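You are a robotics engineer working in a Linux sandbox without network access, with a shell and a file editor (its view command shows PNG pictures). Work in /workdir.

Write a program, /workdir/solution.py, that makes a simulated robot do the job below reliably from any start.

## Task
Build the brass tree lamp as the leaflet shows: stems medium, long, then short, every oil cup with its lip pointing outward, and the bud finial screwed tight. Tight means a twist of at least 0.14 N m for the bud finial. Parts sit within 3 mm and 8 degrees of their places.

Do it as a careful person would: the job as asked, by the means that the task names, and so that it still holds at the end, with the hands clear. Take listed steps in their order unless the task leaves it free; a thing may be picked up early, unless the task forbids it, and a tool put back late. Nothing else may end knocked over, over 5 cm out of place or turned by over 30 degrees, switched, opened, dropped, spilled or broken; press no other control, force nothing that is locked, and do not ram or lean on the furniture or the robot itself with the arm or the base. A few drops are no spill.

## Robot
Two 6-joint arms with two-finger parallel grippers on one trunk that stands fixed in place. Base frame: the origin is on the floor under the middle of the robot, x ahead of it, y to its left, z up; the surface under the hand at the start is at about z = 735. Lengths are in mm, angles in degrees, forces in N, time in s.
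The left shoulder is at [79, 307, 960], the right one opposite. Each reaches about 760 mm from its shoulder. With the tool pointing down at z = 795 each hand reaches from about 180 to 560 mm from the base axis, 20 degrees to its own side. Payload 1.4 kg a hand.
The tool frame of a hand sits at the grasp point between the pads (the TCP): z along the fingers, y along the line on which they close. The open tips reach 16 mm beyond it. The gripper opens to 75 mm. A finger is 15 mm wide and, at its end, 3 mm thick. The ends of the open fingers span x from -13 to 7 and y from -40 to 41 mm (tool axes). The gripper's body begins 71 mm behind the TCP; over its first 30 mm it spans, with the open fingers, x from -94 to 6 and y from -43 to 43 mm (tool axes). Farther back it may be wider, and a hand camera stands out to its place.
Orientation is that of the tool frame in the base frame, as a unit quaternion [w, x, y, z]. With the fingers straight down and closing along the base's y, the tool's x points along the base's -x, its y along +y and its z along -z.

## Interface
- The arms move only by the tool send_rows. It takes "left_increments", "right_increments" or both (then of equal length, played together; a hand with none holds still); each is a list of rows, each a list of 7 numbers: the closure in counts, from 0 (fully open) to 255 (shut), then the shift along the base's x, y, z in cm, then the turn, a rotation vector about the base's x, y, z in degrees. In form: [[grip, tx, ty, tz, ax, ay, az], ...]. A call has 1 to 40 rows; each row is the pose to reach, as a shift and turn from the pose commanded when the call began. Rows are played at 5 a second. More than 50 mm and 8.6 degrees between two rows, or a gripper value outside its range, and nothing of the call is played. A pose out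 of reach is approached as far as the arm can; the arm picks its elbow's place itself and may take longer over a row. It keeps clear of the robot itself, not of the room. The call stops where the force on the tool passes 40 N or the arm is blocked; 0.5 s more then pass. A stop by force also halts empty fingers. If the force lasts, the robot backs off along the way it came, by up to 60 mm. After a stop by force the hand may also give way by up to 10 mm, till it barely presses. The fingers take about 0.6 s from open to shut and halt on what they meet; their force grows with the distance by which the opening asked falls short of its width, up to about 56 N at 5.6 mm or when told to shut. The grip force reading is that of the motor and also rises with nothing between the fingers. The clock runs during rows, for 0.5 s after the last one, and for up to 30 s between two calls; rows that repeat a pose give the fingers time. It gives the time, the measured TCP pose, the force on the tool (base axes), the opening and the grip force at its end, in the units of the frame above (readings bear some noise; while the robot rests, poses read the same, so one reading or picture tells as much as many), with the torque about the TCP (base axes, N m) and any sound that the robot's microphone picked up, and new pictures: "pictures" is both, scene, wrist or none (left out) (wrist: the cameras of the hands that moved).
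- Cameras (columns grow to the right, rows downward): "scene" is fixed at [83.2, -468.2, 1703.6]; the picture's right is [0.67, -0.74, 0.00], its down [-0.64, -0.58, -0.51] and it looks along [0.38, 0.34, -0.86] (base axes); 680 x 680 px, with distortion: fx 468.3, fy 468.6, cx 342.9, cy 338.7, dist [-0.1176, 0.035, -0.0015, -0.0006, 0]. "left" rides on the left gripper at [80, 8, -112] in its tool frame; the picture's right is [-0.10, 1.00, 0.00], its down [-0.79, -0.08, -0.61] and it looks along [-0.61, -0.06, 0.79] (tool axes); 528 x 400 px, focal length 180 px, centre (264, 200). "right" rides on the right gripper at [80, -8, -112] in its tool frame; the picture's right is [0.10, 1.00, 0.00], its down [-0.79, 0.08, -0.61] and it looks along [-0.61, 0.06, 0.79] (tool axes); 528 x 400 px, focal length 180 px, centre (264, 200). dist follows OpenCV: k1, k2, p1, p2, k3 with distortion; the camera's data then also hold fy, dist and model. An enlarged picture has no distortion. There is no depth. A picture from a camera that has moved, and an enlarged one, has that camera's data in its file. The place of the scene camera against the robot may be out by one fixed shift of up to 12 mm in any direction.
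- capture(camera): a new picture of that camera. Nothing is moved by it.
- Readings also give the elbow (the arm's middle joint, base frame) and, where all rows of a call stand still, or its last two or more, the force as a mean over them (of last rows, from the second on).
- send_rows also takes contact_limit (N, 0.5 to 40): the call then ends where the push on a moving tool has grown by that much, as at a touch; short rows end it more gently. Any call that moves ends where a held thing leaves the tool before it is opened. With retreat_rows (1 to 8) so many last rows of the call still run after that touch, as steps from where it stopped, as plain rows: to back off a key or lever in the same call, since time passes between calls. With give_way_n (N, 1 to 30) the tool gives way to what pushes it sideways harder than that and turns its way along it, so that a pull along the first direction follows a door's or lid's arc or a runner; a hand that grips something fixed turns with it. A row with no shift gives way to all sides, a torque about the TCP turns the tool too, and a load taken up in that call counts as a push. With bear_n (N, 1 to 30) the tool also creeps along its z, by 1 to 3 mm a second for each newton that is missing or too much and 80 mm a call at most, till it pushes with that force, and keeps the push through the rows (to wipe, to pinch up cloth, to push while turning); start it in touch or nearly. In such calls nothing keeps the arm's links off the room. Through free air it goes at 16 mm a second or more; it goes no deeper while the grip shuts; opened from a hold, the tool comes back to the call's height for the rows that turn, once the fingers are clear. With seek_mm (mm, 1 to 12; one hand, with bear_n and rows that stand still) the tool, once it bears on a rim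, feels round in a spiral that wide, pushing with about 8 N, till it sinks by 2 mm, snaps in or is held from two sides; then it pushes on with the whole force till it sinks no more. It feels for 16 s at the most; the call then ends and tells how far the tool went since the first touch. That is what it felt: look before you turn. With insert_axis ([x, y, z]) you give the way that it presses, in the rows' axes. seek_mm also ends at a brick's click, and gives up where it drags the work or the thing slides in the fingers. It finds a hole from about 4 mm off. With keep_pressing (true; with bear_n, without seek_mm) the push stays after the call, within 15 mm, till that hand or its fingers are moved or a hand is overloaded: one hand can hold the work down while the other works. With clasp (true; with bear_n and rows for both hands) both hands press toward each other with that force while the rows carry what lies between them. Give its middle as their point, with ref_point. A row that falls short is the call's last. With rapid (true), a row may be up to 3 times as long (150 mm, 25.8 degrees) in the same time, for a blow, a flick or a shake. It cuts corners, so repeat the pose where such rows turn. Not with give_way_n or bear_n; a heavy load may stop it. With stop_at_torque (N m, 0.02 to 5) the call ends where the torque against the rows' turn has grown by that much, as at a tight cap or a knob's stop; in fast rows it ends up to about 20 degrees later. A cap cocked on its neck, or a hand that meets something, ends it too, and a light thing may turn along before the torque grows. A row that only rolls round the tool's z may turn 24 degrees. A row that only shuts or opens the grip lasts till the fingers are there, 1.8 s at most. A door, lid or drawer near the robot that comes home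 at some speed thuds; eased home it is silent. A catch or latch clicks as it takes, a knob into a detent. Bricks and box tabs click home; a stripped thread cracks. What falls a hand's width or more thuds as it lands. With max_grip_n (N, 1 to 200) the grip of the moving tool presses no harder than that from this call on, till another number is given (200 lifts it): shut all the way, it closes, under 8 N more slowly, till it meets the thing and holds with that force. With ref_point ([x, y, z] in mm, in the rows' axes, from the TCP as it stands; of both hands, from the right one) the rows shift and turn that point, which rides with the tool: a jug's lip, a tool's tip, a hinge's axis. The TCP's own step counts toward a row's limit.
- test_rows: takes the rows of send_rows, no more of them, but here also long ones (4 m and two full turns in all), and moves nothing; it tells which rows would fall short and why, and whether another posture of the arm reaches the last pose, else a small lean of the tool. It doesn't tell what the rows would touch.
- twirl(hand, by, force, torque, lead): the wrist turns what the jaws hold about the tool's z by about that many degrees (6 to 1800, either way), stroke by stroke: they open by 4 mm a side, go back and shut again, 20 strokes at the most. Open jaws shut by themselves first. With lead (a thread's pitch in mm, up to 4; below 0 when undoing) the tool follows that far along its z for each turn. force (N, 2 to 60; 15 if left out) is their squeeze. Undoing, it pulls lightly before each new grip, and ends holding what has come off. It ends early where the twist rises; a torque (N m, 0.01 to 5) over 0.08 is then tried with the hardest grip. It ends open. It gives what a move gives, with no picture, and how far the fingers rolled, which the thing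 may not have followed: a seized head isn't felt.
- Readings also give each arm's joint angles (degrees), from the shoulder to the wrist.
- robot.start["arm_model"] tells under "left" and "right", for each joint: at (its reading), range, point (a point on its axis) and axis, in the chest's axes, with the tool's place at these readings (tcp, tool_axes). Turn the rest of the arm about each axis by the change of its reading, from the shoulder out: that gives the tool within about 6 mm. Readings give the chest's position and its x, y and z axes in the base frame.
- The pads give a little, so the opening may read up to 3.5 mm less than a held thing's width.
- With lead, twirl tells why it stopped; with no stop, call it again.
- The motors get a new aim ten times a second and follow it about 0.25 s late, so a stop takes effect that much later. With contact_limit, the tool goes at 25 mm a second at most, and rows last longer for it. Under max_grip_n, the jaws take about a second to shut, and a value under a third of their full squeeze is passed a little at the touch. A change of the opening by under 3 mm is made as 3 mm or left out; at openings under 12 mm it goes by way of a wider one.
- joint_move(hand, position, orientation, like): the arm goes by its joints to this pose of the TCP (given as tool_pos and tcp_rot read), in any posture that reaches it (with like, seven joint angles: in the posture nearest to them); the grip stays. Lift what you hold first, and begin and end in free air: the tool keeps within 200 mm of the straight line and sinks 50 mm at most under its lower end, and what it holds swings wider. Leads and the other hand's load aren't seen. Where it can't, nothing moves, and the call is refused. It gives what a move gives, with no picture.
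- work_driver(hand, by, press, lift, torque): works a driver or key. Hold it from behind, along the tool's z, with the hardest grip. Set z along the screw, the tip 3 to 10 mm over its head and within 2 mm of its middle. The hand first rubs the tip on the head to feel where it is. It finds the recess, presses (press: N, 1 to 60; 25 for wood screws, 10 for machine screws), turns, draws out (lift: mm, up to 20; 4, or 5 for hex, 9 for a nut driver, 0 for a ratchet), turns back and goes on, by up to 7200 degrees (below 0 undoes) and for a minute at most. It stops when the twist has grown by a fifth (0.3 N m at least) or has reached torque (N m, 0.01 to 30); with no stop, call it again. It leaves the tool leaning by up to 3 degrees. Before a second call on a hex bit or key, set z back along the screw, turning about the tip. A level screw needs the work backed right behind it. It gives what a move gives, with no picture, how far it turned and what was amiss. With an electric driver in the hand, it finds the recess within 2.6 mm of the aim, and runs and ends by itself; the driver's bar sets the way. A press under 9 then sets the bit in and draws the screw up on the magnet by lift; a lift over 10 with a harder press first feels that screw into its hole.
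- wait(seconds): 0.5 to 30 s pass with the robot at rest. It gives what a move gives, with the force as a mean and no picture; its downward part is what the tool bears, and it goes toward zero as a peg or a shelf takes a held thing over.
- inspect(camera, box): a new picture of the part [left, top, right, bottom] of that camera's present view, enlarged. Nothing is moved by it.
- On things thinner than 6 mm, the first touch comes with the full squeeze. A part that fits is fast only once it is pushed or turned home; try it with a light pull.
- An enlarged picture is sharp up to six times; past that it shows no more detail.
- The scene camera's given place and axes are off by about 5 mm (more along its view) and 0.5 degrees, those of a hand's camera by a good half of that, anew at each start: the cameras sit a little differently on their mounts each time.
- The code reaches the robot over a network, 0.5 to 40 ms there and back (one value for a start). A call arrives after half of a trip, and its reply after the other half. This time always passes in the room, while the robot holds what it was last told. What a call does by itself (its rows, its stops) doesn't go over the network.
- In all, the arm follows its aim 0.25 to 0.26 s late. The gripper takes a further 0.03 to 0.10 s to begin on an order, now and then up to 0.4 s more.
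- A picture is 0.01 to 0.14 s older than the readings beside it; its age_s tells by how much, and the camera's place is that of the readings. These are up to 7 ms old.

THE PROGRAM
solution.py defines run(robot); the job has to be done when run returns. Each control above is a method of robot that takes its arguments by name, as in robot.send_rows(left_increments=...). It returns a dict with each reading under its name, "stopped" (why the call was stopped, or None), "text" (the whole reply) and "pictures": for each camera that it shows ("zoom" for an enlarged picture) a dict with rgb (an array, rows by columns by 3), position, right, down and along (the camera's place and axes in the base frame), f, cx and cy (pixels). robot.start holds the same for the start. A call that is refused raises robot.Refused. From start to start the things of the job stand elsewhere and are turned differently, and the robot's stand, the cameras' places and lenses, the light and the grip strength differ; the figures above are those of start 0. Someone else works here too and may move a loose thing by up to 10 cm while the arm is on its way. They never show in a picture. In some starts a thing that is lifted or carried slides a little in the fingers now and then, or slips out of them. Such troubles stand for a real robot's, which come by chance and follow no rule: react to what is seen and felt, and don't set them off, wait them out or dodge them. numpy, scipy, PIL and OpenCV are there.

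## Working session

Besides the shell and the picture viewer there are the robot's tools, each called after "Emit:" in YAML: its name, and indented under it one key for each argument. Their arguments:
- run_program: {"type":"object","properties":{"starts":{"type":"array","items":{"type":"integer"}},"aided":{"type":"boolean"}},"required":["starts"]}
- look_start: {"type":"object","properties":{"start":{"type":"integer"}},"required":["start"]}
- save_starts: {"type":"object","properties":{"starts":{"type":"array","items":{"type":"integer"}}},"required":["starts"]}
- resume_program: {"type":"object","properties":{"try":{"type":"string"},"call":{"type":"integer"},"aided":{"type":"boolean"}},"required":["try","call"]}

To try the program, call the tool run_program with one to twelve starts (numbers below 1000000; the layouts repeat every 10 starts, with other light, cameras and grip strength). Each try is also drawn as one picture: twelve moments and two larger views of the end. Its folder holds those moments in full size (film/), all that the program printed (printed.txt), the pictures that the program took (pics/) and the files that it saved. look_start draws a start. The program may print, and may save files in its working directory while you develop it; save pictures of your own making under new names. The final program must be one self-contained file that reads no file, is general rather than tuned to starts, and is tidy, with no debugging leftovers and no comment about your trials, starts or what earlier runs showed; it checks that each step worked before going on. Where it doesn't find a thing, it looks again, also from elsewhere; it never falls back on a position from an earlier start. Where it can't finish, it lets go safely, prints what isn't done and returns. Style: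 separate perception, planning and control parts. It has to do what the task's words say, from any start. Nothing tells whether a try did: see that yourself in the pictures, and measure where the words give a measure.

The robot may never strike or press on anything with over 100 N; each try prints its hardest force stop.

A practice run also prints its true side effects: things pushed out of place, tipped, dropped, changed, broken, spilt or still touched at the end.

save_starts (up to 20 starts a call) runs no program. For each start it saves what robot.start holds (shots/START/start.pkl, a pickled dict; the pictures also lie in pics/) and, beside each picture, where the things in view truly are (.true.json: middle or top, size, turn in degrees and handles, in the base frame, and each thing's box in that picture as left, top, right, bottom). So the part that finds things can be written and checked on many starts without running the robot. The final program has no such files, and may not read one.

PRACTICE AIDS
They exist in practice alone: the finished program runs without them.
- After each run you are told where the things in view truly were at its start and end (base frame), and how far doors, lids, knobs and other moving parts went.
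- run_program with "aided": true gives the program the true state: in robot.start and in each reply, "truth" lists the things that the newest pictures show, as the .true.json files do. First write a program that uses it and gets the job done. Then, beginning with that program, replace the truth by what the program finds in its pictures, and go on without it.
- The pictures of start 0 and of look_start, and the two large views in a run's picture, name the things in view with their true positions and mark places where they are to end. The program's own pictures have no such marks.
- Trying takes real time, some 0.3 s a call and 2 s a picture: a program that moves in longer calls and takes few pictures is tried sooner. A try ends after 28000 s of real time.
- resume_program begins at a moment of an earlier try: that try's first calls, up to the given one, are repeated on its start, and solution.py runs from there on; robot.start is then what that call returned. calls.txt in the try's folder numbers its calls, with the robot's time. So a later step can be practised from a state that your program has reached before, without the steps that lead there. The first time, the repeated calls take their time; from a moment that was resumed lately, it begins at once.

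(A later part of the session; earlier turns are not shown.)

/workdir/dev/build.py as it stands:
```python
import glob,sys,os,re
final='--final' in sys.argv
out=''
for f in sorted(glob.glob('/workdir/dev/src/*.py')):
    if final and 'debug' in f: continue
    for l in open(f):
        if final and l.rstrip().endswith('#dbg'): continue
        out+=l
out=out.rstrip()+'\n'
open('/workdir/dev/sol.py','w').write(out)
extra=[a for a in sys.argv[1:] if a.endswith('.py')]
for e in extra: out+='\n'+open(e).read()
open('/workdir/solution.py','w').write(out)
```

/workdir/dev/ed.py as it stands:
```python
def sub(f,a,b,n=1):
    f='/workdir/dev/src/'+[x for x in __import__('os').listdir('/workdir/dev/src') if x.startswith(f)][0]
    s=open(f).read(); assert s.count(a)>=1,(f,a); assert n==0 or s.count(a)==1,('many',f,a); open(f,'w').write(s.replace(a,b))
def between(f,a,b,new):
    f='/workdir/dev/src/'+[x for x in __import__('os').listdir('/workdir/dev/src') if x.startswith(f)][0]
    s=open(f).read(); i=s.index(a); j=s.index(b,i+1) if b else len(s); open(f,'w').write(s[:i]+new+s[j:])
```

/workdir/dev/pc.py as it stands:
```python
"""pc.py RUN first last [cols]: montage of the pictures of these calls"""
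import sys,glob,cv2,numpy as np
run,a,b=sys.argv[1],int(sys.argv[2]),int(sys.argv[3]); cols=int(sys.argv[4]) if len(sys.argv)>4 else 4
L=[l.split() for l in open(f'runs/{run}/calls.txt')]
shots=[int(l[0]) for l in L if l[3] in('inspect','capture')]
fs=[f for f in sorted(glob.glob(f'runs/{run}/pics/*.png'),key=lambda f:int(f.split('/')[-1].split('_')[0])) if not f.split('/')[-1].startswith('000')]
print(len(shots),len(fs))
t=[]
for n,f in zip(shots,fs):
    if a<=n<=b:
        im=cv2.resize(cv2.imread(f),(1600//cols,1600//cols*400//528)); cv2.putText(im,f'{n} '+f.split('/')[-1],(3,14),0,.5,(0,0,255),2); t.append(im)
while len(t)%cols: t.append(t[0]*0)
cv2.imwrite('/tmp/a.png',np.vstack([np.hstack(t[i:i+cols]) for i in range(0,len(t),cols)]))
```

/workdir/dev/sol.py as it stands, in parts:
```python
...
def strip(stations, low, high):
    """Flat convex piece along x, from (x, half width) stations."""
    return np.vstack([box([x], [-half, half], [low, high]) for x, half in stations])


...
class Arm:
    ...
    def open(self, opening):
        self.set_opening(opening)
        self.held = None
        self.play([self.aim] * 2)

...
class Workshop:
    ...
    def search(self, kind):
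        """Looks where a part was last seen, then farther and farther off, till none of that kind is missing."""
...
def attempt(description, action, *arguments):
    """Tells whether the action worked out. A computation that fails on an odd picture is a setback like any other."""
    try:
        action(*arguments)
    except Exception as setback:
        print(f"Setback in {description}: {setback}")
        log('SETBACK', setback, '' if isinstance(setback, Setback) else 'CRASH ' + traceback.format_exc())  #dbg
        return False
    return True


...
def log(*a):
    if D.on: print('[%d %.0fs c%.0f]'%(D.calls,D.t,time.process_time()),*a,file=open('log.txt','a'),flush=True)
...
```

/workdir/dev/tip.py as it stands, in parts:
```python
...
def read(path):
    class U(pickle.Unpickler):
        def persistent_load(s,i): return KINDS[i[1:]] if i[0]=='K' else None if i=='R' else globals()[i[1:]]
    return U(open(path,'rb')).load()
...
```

```bash
cd /workdir && python3 - <<'E'
import glob,re,collections
C=collections.defaultdict(lambda:[0,0])
for f in sorted(glob.glob('runs/02[2-9]_*/log.txt')+glob.glob('runs/03[0-5]_*/log.txt')):
    step=''; last=''
    for l in open(f):
        if 'CKPT' in l: step=l.split('CKPT')[1].strip()
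        if 'line up' in l and 'SETBACK' not in l: last=l.strip()
        m=re.search(r'inserted ([-\d.]+) of ([\d.]+)',l)
        if m:
            a,b=float(m[1]),float(m[2]); slack=2.7 if 'cup' in step else 3 if 'finial' in step else 4
            C[step][0]+=1
            if a<=b-slack: C[step][1]+=1; print(f.split('/')[1],step,a,b,last[:90])
for k,v in C.items(): print(k,v)
E
grep -h SETBACK runs/02[2-9]_*/log.txt runs/03[0-5]_*/log.txt | sed 's/^\[[^]]*\] //' | sort | uniq -c | sort -rn; echo; cat runs/03[34]_*/printed.txt | sed 's/Setback in //' | sort | uniq -c | sort -rn
```

```text
022_start64 fitting the four-armed crown 13.6 23.2 [159 225s c83] line up [0.01 0.1  0.32 0.3  0.17 0.71] base [-0.32  0.1  -0.11  6.2   0.54
022_start64 fitting the long stem 14.4 21.0 [460 582s c124] line up [-0.06 -0.07 -0.   -0.    0.09  2.7 ] base [ 0.14  0.11 -0.01  1.3
022_start66 fitting the bud finial 12.4 15.5 [793 1043s c149] line up [-0.04 -0.   -0.    0.43  0.13 -1.35] base [ 0.16 -0.08  0.37 -0.
023_start72 fitting the short stem 18.2 25.4 [675 870s c168] line up [-0.12 -0.06  0.    0.42  0.63 -1.33] base [-0.11  0.16 -0.08 -1.1
027_start114 fitting the bud finial 12.3 15.6 [726 929s c125] line up [-0.11 -0.14 -0.   -0.54  0.74 -1.65] base [ 0.06 -0.24 -0.72 -1.7
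027_start114 fitting the bud finial 11.3 14.4 [735 934s c125] line up [ 0.08 -0.01  0.    0.38 -0.18 -2.21] base [-0.16 -0.25  0.71 -1.1
027_start114 fitting the bud finial 13.0 16.4 [744 940s c126] line up [-0.05 -0.36  0.   -0.7  -0.3  -1.37] base [-0.18 -0.37  0.53 -1.2
027_start114 fitting the bud finial 11.5 15.2 [783 992s c128] line up [-0.17  0.01 -0.   -0.07 -0.88 -0.  ] base [-0.31 -0.07  1.1  -2.5
027_start118 setting a cup on the four-armed crown 9.2 11.9 [291 407s c80] line up [ 0.34 -0.75  0.24  0.03  0.03 -1.86] base [-0.56  0.29  0.05  0.27
030_start141 fitting the medium stem 15.8 22.1 [125 173s c60] line up [ 0.44  0.08 -0.   -0.04  0.21  1.76] base [ 0.16  0.06  0.03 -0.34
030_start141 fitting the medium stem 17.4 25.9 [137 181s c61] line up [ 0.14 -1.53 -0.01 -0.78 -0.33 -4.2 ] base [ 0.21  0.04  0.06  0.9 
035_start272 fitting the medium stem 15.3 24.0 [102 149s c77] line up [ 0.31  0.04 -0.   -0.08 -0.25 -0.93] base [ 0.02  0.1  -0.02  0.32
035_start977 fitting the four-armed crown 14.7 24.4 [178 254s c79] line up [-0.04  0.04 -0.27 -0.21 -0.23 -1.16] base [-0.17  0.07 -0.11  1.43
fitting the medium stem [36, 3]
fitting the four-armed crown [35, 2]
setting a cup on the four-armed crown [132, 1]
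fitting the long stem [30, 1]
fitting the three-armed crown [29, 0]
setting a cup on the three-armed crown [86, 0]
fitting the short stem [29, 1]
fitting the bud finial [33, 5]
     20 SETBACK no oil cup is to be found 
     11 SETBACK the oil cup needs another grasp 
     10 SETBACK the oil cup slipped out of the fingers 
     10 SETBACK the oil cup is not where it was 
     10 SETBACK the oil cup is not under the hand 
      9 SETBACK the four-armed crown needs another grasp 
      5 SETBACK the bud finial needs another grasp 
      5 SETBACK the bud finial is not under the hand 
      2 SETBACK the short stem slipped out of the fingers 
      2 SETBACK the medium stem slipped out of the fingers 
      1 SETBACK the three-armed crown slipped out of the fingers 
      1 SETBACK the three-armed crown is not under the hand 
      1 SETBACK the spot for the medium stem is not free 
      1 SETBACK the right camera does not see its board well 
      1 SETBACK the medium stem needs another grasp 
      1 SETBACK the medium stem does not line up 
      1 SETBACK the four-armed crown slipped out of the fingers 
      1 SETBACK the four-armed crown and its place are not to be seen 
      1 SETBACK the bud finial slipped out of the fingers 
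      1 SETBACK the bud finial is not where it was 
      1 SETBACK the bud finial does not go into its place 
      1 SETBACK no way to take the oil cup 
      1 SETBACK no way to set the oil cup down 
      1 SETBACK a pose is out of reach 

     22 The lamp is built and the finial is tight.
      6 setting a cup on the three-armed crown: the oil cup is not where it was
      6 setting a cup on the four-armed crown: the oil cup slipped out of the fingers
      6 setting a cup on the four-armed crown: the oil cup is not under the hand
      5 setting a cup on the three-armed crown: the oil cup needs another grasp
      5 fitting the four-armed crown: the four-armed crown needs another grasp
      3 setting a cup on the three-armed crown: the fingers did not close on the oil cup
      2 setting a cup on the three-armed crown: the oil cup slipped out of the fingers
      2 setting a cup on the three-armed crown: the oil cup is not under the hand
      2 fitting the medium stem: the medium stem is not under the hand
      2 fitting the four-armed crown: the bud finial needs another grasp
      1 setting a cup on the three-armed crown: the fingers met something on the way to the oil cup
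      1 setting a cup on the three-armed crown: no way to take the oil cup
      1 setting a cup on the three-armed crown: no way to set the oil cup down
      1 setting a cup on the four-armed crown: the spot for the oil cup is not free
      1 setting a cup on the four-armed crown: the oil cup needs another grasp
      1 fitting the three-armed crown: the three-armed crown slipped out of the fingers
      1 fitting the long stem: the long stem slipped out of the fingers
      1 fitting the four-armed crown: the four-armed crown and its place are not to be seen
      1 fitting the four-armed crown: the bud finial slipped out of the fingers
      1 fitting the bud finial: the bud finial slipped out of the fingers
      1 fitting the bud finial: the bud finial needs another grasp
      1 fitting the bud finial: no free way for the right arm
```

```bash
cd /workdir && for d in runs/03[34]_*; do n=$(grep -c Setback $d/printed.txt); echo "== $d $n $(tail -1 $d/calls.txt)"; [ $n -gt 2 ] && sed 's/Setback in //' $d/printed.txt; done
```

```text
== runs/033_start160 1 785 1173.6 s send_rows
== runs/033_start161 6 893 1309.4 s send_rows
fitting the four-armed crown: the four-armed crown needs another grasp
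setting a cup on the four-armed crown: the spot for the oil cup is not free
setting a cup on the four-armed crown: the oil cup slipped out of the fingers
setting a cup on the four-armed crown: the oil cup slipped out of the fingers
setting a cup on the four-armed crown: the oil cup is not under the hand
fitting the three-armed crown: the three-armed crown slipped out of the fingers
The lamp is built and the finial is tight.
== runs/033_start162 6 910 1373.0 s send_rows
setting a cup on the four-armed crown: the oil cup is not under the hand
setting a cup on the three-armed crown: the oil cup is not where it was
setting a cup on the three-armed crown: the oil cup is not where it was
setting a cup on the three-armed crown: the oil cup is not where it was
fitting the bud finial: the bud finial needs another grasp
fitting the bud finial: no free way for the right arm
The lamp is built and the finial is tight.
== runs/033_start163 0 719 1087.1 s send_rows
== runs/033_start164 2 781 1148.3 s send_rows
== runs/033_start165 2 810 1199.2 s send_rows
== runs/033_start166 1 754 1131.7 s send_rows
== runs/033_start167 1 821 1226.8 s send_rows
== runs/033_start168 1 779 1149.0 s send_rows
== runs/033_start169 2 752 1129.2 s send_rows
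== runs/034_start1078 1 766 1138.4 s send_rows
== runs/034_start1179 1 793 1212.8 s send_rows
== runs/034_start1282 2 830 1211.3 s send_rows
== runs/034_start1387 1 775 1153.2 s send_rows
== runs/034_start272 2 816 1174.2 s send_rows
== runs/034_start370 4 830 1246.6 s send_rows
fitting the four-armed crown: the bud finial slipped out of the fingers
setting a cup on the three-armed crown: the fingers met something on the way to the oil cup
setting a cup on the three-armed crown: the oil cup needs another grasp
fitting the bud finial: the bud finial slipped out of the fingers
The lamp is built and the finial is tight.
== runs/034_start471 6 933 1353.1 s send_rows
setting a cup on the three-armed crown: the oil cup slipped out of the fingers
setting a cup on the three-armed crown: the oil cup needs another grasp
setting a cup on the three-armed crown: the fingers did not close on the oil cup
setting a cup on the three-armed crown: the oil cup needs another grasp
setting a cup on the three-armed crown: no way to take the oil cup
setting a cup on the three-armed crown: the fingers did not close on the oil cup
The lamp is built and the finial is tight.
== runs/034_start573 1 707 1088.5 s send_rows
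== runs/034_start674 3 837 1226.9 s send_rows
setting a cup on the four-armed crown: the oil cup needs another grasp
setting a cup on the four-armed crown: the oil cup slipped out of the fingers
setting a cup on the three-armed crown: the fingers did not close on the oil cup
The lamp is built and the finial is tight.
== runs/034_start775 5 839 1226.6 s send_rows
fitting the four-armed crown: the four-armed crown needs another grasp
setting a cup on the four-armed crown: the oil cup slipped out of the fingers
setting a cup on the four-armed crown: the oil cup is not under the hand
setting a cup on the four-armed crown: the oil cup slipped out of the fingers
setting a cup on the three-armed crown: the oil cup needs another grasp
The lamp is built and the finial is tight.
== runs/034_start876 0 760 1122.7 s send_rows
== runs/034_start977 3 825 1236.0 s send_rows
fitting the four-armed crown: the bud finial needs another grasp
setting a cup on the four-armed crown: the oil cup is not under the hand
setting a cup on the three-armed crown: the oil cup is not where it was
The lamp is built and the finial is tight.
```

View /workdir/runs/034_start471/film.png

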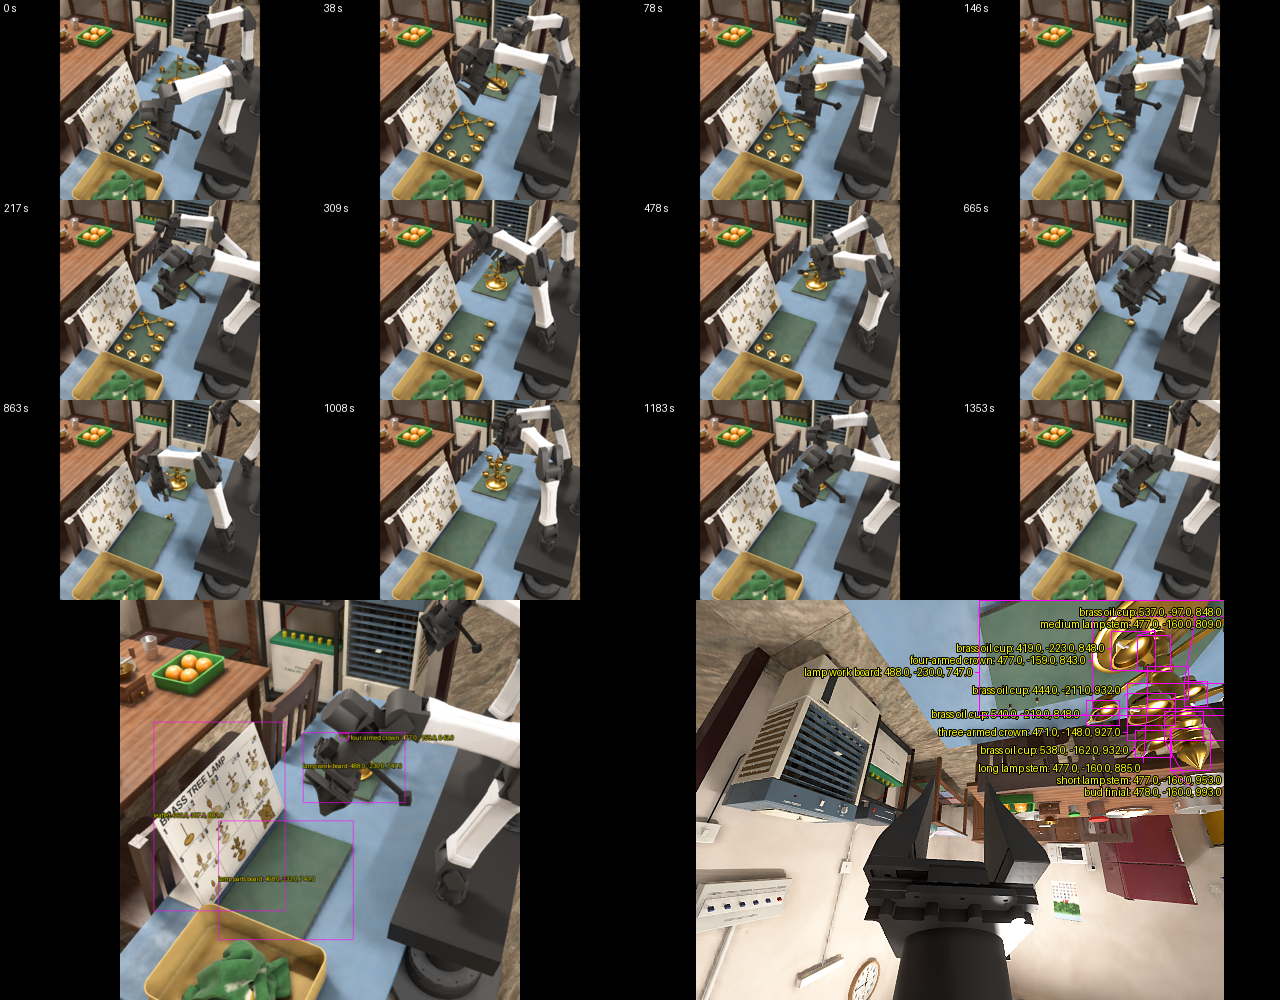

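```bash
cd /workdir && python3 dev/pc.py 034_start471 520 680 8
```

```text
363 363
```

View /tmp/a.png

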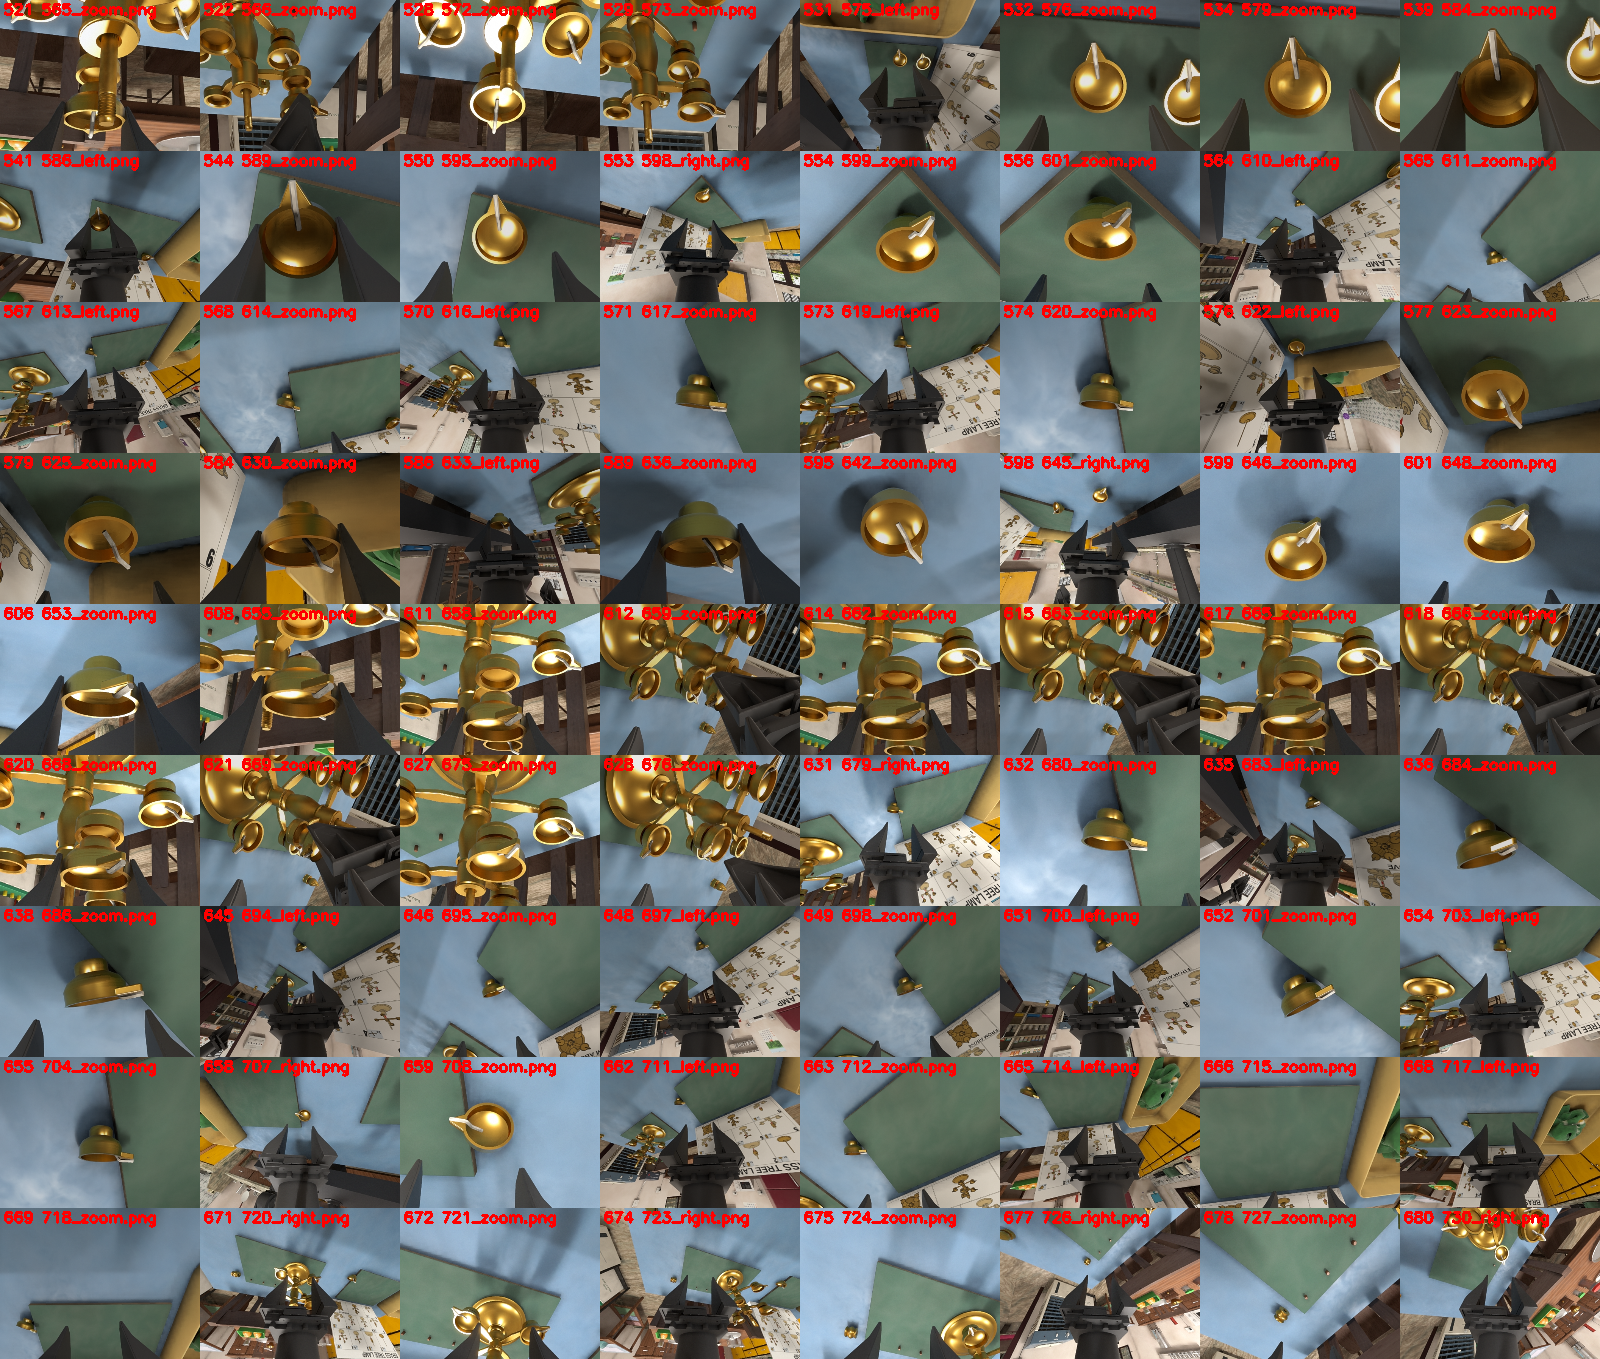

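```bash
cd /workdir && python3 dev/lint.py && python3 dev/build.py --final && cp solution.py dev/final_v5.py && diff dev/final_v4.py dev/final_v5.py; grep -c "" solution.py; grep -n "dbg\|pickle\|open(" solution.py | grep -v "arm.open\|builder.open\|def open" ; python3 -c "import ast;ast.parse(open('solution.py').read())"
```

```text
used once: []
2630 lines; 0 over 120
289,290c289,290
< TIGHTENING_DRAG = 1.5  # the finial takes the crowns along by about this angle
< CROWN_YAW = {LOWER_CROWN: 45.0 + TIGHTENING_DRAG, UPPER_CROWN: TIGHTENING_DRAG}
---
> LOWER_DRAG, UPPER_DRAG = 1.3, 2.3  # the finial takes the crowns along by about these angles as it comes tight
> CROWN_YAW = {LOWER_CROWN: 45.0 + LOWER_DRAG, UPPER_CROWN: UPPER_DRAG}
1016a1017
> STAND = Convex(box((-500, 176), (-700, 700), (0, 900)))  # with the margin that the robot keeps from it
1077c1078
<         return Convex(apply(self.work_board.pose, box((-260, 235), (-380, 765), (-60, 100))))
---
>         return Convex(apply(self.work_board.pose, box((-330, 235), (-400, 765), (-60, 100))))
1117c1118
<         pieces = [box((-500, 1500), (-1500, 1500), (0, floor)), box((-500, 165), (-700, 700), (0, 900))]
---
>         pieces = [box((-500, 1500), (-1500, 1500), (0, floor)), STAND.corners]
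1312c1313,1316
<     """Places, well apart, with level room for a part, less the slack; those handy for all the arms come first."""
---
>     """Places, well apart, with level room for a part, less the slack.
> 
>     Those come first that are handy for all the arms, and would still be if somebody pushed the part aside.
>     """
1314c1318
<     spots = box(np.arange(280, 560, 12.0), np.arange(table_end + kind.radius + 60, 300, 12.0), [BOARD_Z])
---
>     spots = box(np.arange(304, 560, 12.0), np.arange(table_end + kind.radius + 60, 300, 12.0), [BOARD_Z])
1318c1322
<     awkward = (((reach - 390) / 90) ** 2).max(1) - np.minimum(room, 90) / 25
---
>     awkward = (((reach - 390) / 90) ** 2).max(1) - np.minimum(room, 90) / 25 + np.maximum(345 - spots[:, 0], 0) / 30
1473,1476c1477,1478
<     rays = tool_attitude(azimuth + side, pitch + rise)
<     tools = (shift(target) @ rays @ shift(0.0, 0.0, -distance * stretch) @ turn("z", spin + (roll or 0))
<              @ turn("y", aim) @ shift(-model.mount[:3, 3]))
<     options = model.joints_for(tools)
---
>     eyes = shift(target) @ tool_attitude(azimuth + side, pitch + rise) @ shift(0.0, 0.0, -distance * stretch)
>     options = model.joints_for(eyes @ turn("z", spin + (roll or 0)) @ turn("y", aim) @ shift(-model.mount[:3, 3]))
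1478a1481
>     costs += 9 * STAND.hides(np.r_[max(target[0] - 20, 180), target[1:]], eyes[:, :3, 3])
2000,2002c2003,2009
<         """Looks afresh, from two sides, at what lies round a point; gives the parts that it newly finds."""
<         sides = CHANCE.uniform(-15, 15) + np.array([-35, 35])
<         pictures = [picture for azimuth in sides for picture in self.glance(point, azimuth, 28, 170 + radius, radius)]
---
>         """Looks afresh, from two sides, at what lies round a point; gives the parts that it newly finds.
> 
>         Near the robot it looks more steeply, so that the stand hides nothing.
>         """
>         pitch, apart = (np.interp(point[0], (240, 340), ends) for ends in ((15, 28), (70, 35)))
>         pictures = [picture for azimuth in CHANCE.uniform(-15, 15) + np.array([-apart, apart])
>                     for picture in self.glance(point, azimuth, pitch, 170 + radius, radius)]
2024c2031
<         spots = apply(self.scene.work_board.pose, box((-130, 90), np.arange(-260, 700, 170), [0]))
---
>         spots = apply(self.scene.work_board.pose, box((-240, -100, 90), np.arange(-260, 700, 170), [0]))
2629
```

```bash
cd /workdir/dev && cat > e76.py <<'E'
from ed import *
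sub('d_','Those come first that are handy for all the arms, and would still be if somebody pushed the part aside.','Those come first that are handy for all the arms and well away from the stand, beside which grasps are few.')
E
python3 e76.py && cd .. && python3 dev/lint.py && python3 dev/build.py --final && cp solution.py dev/final_v5.py
```

```text
used once: []
2630 lines; 0 over 120
```

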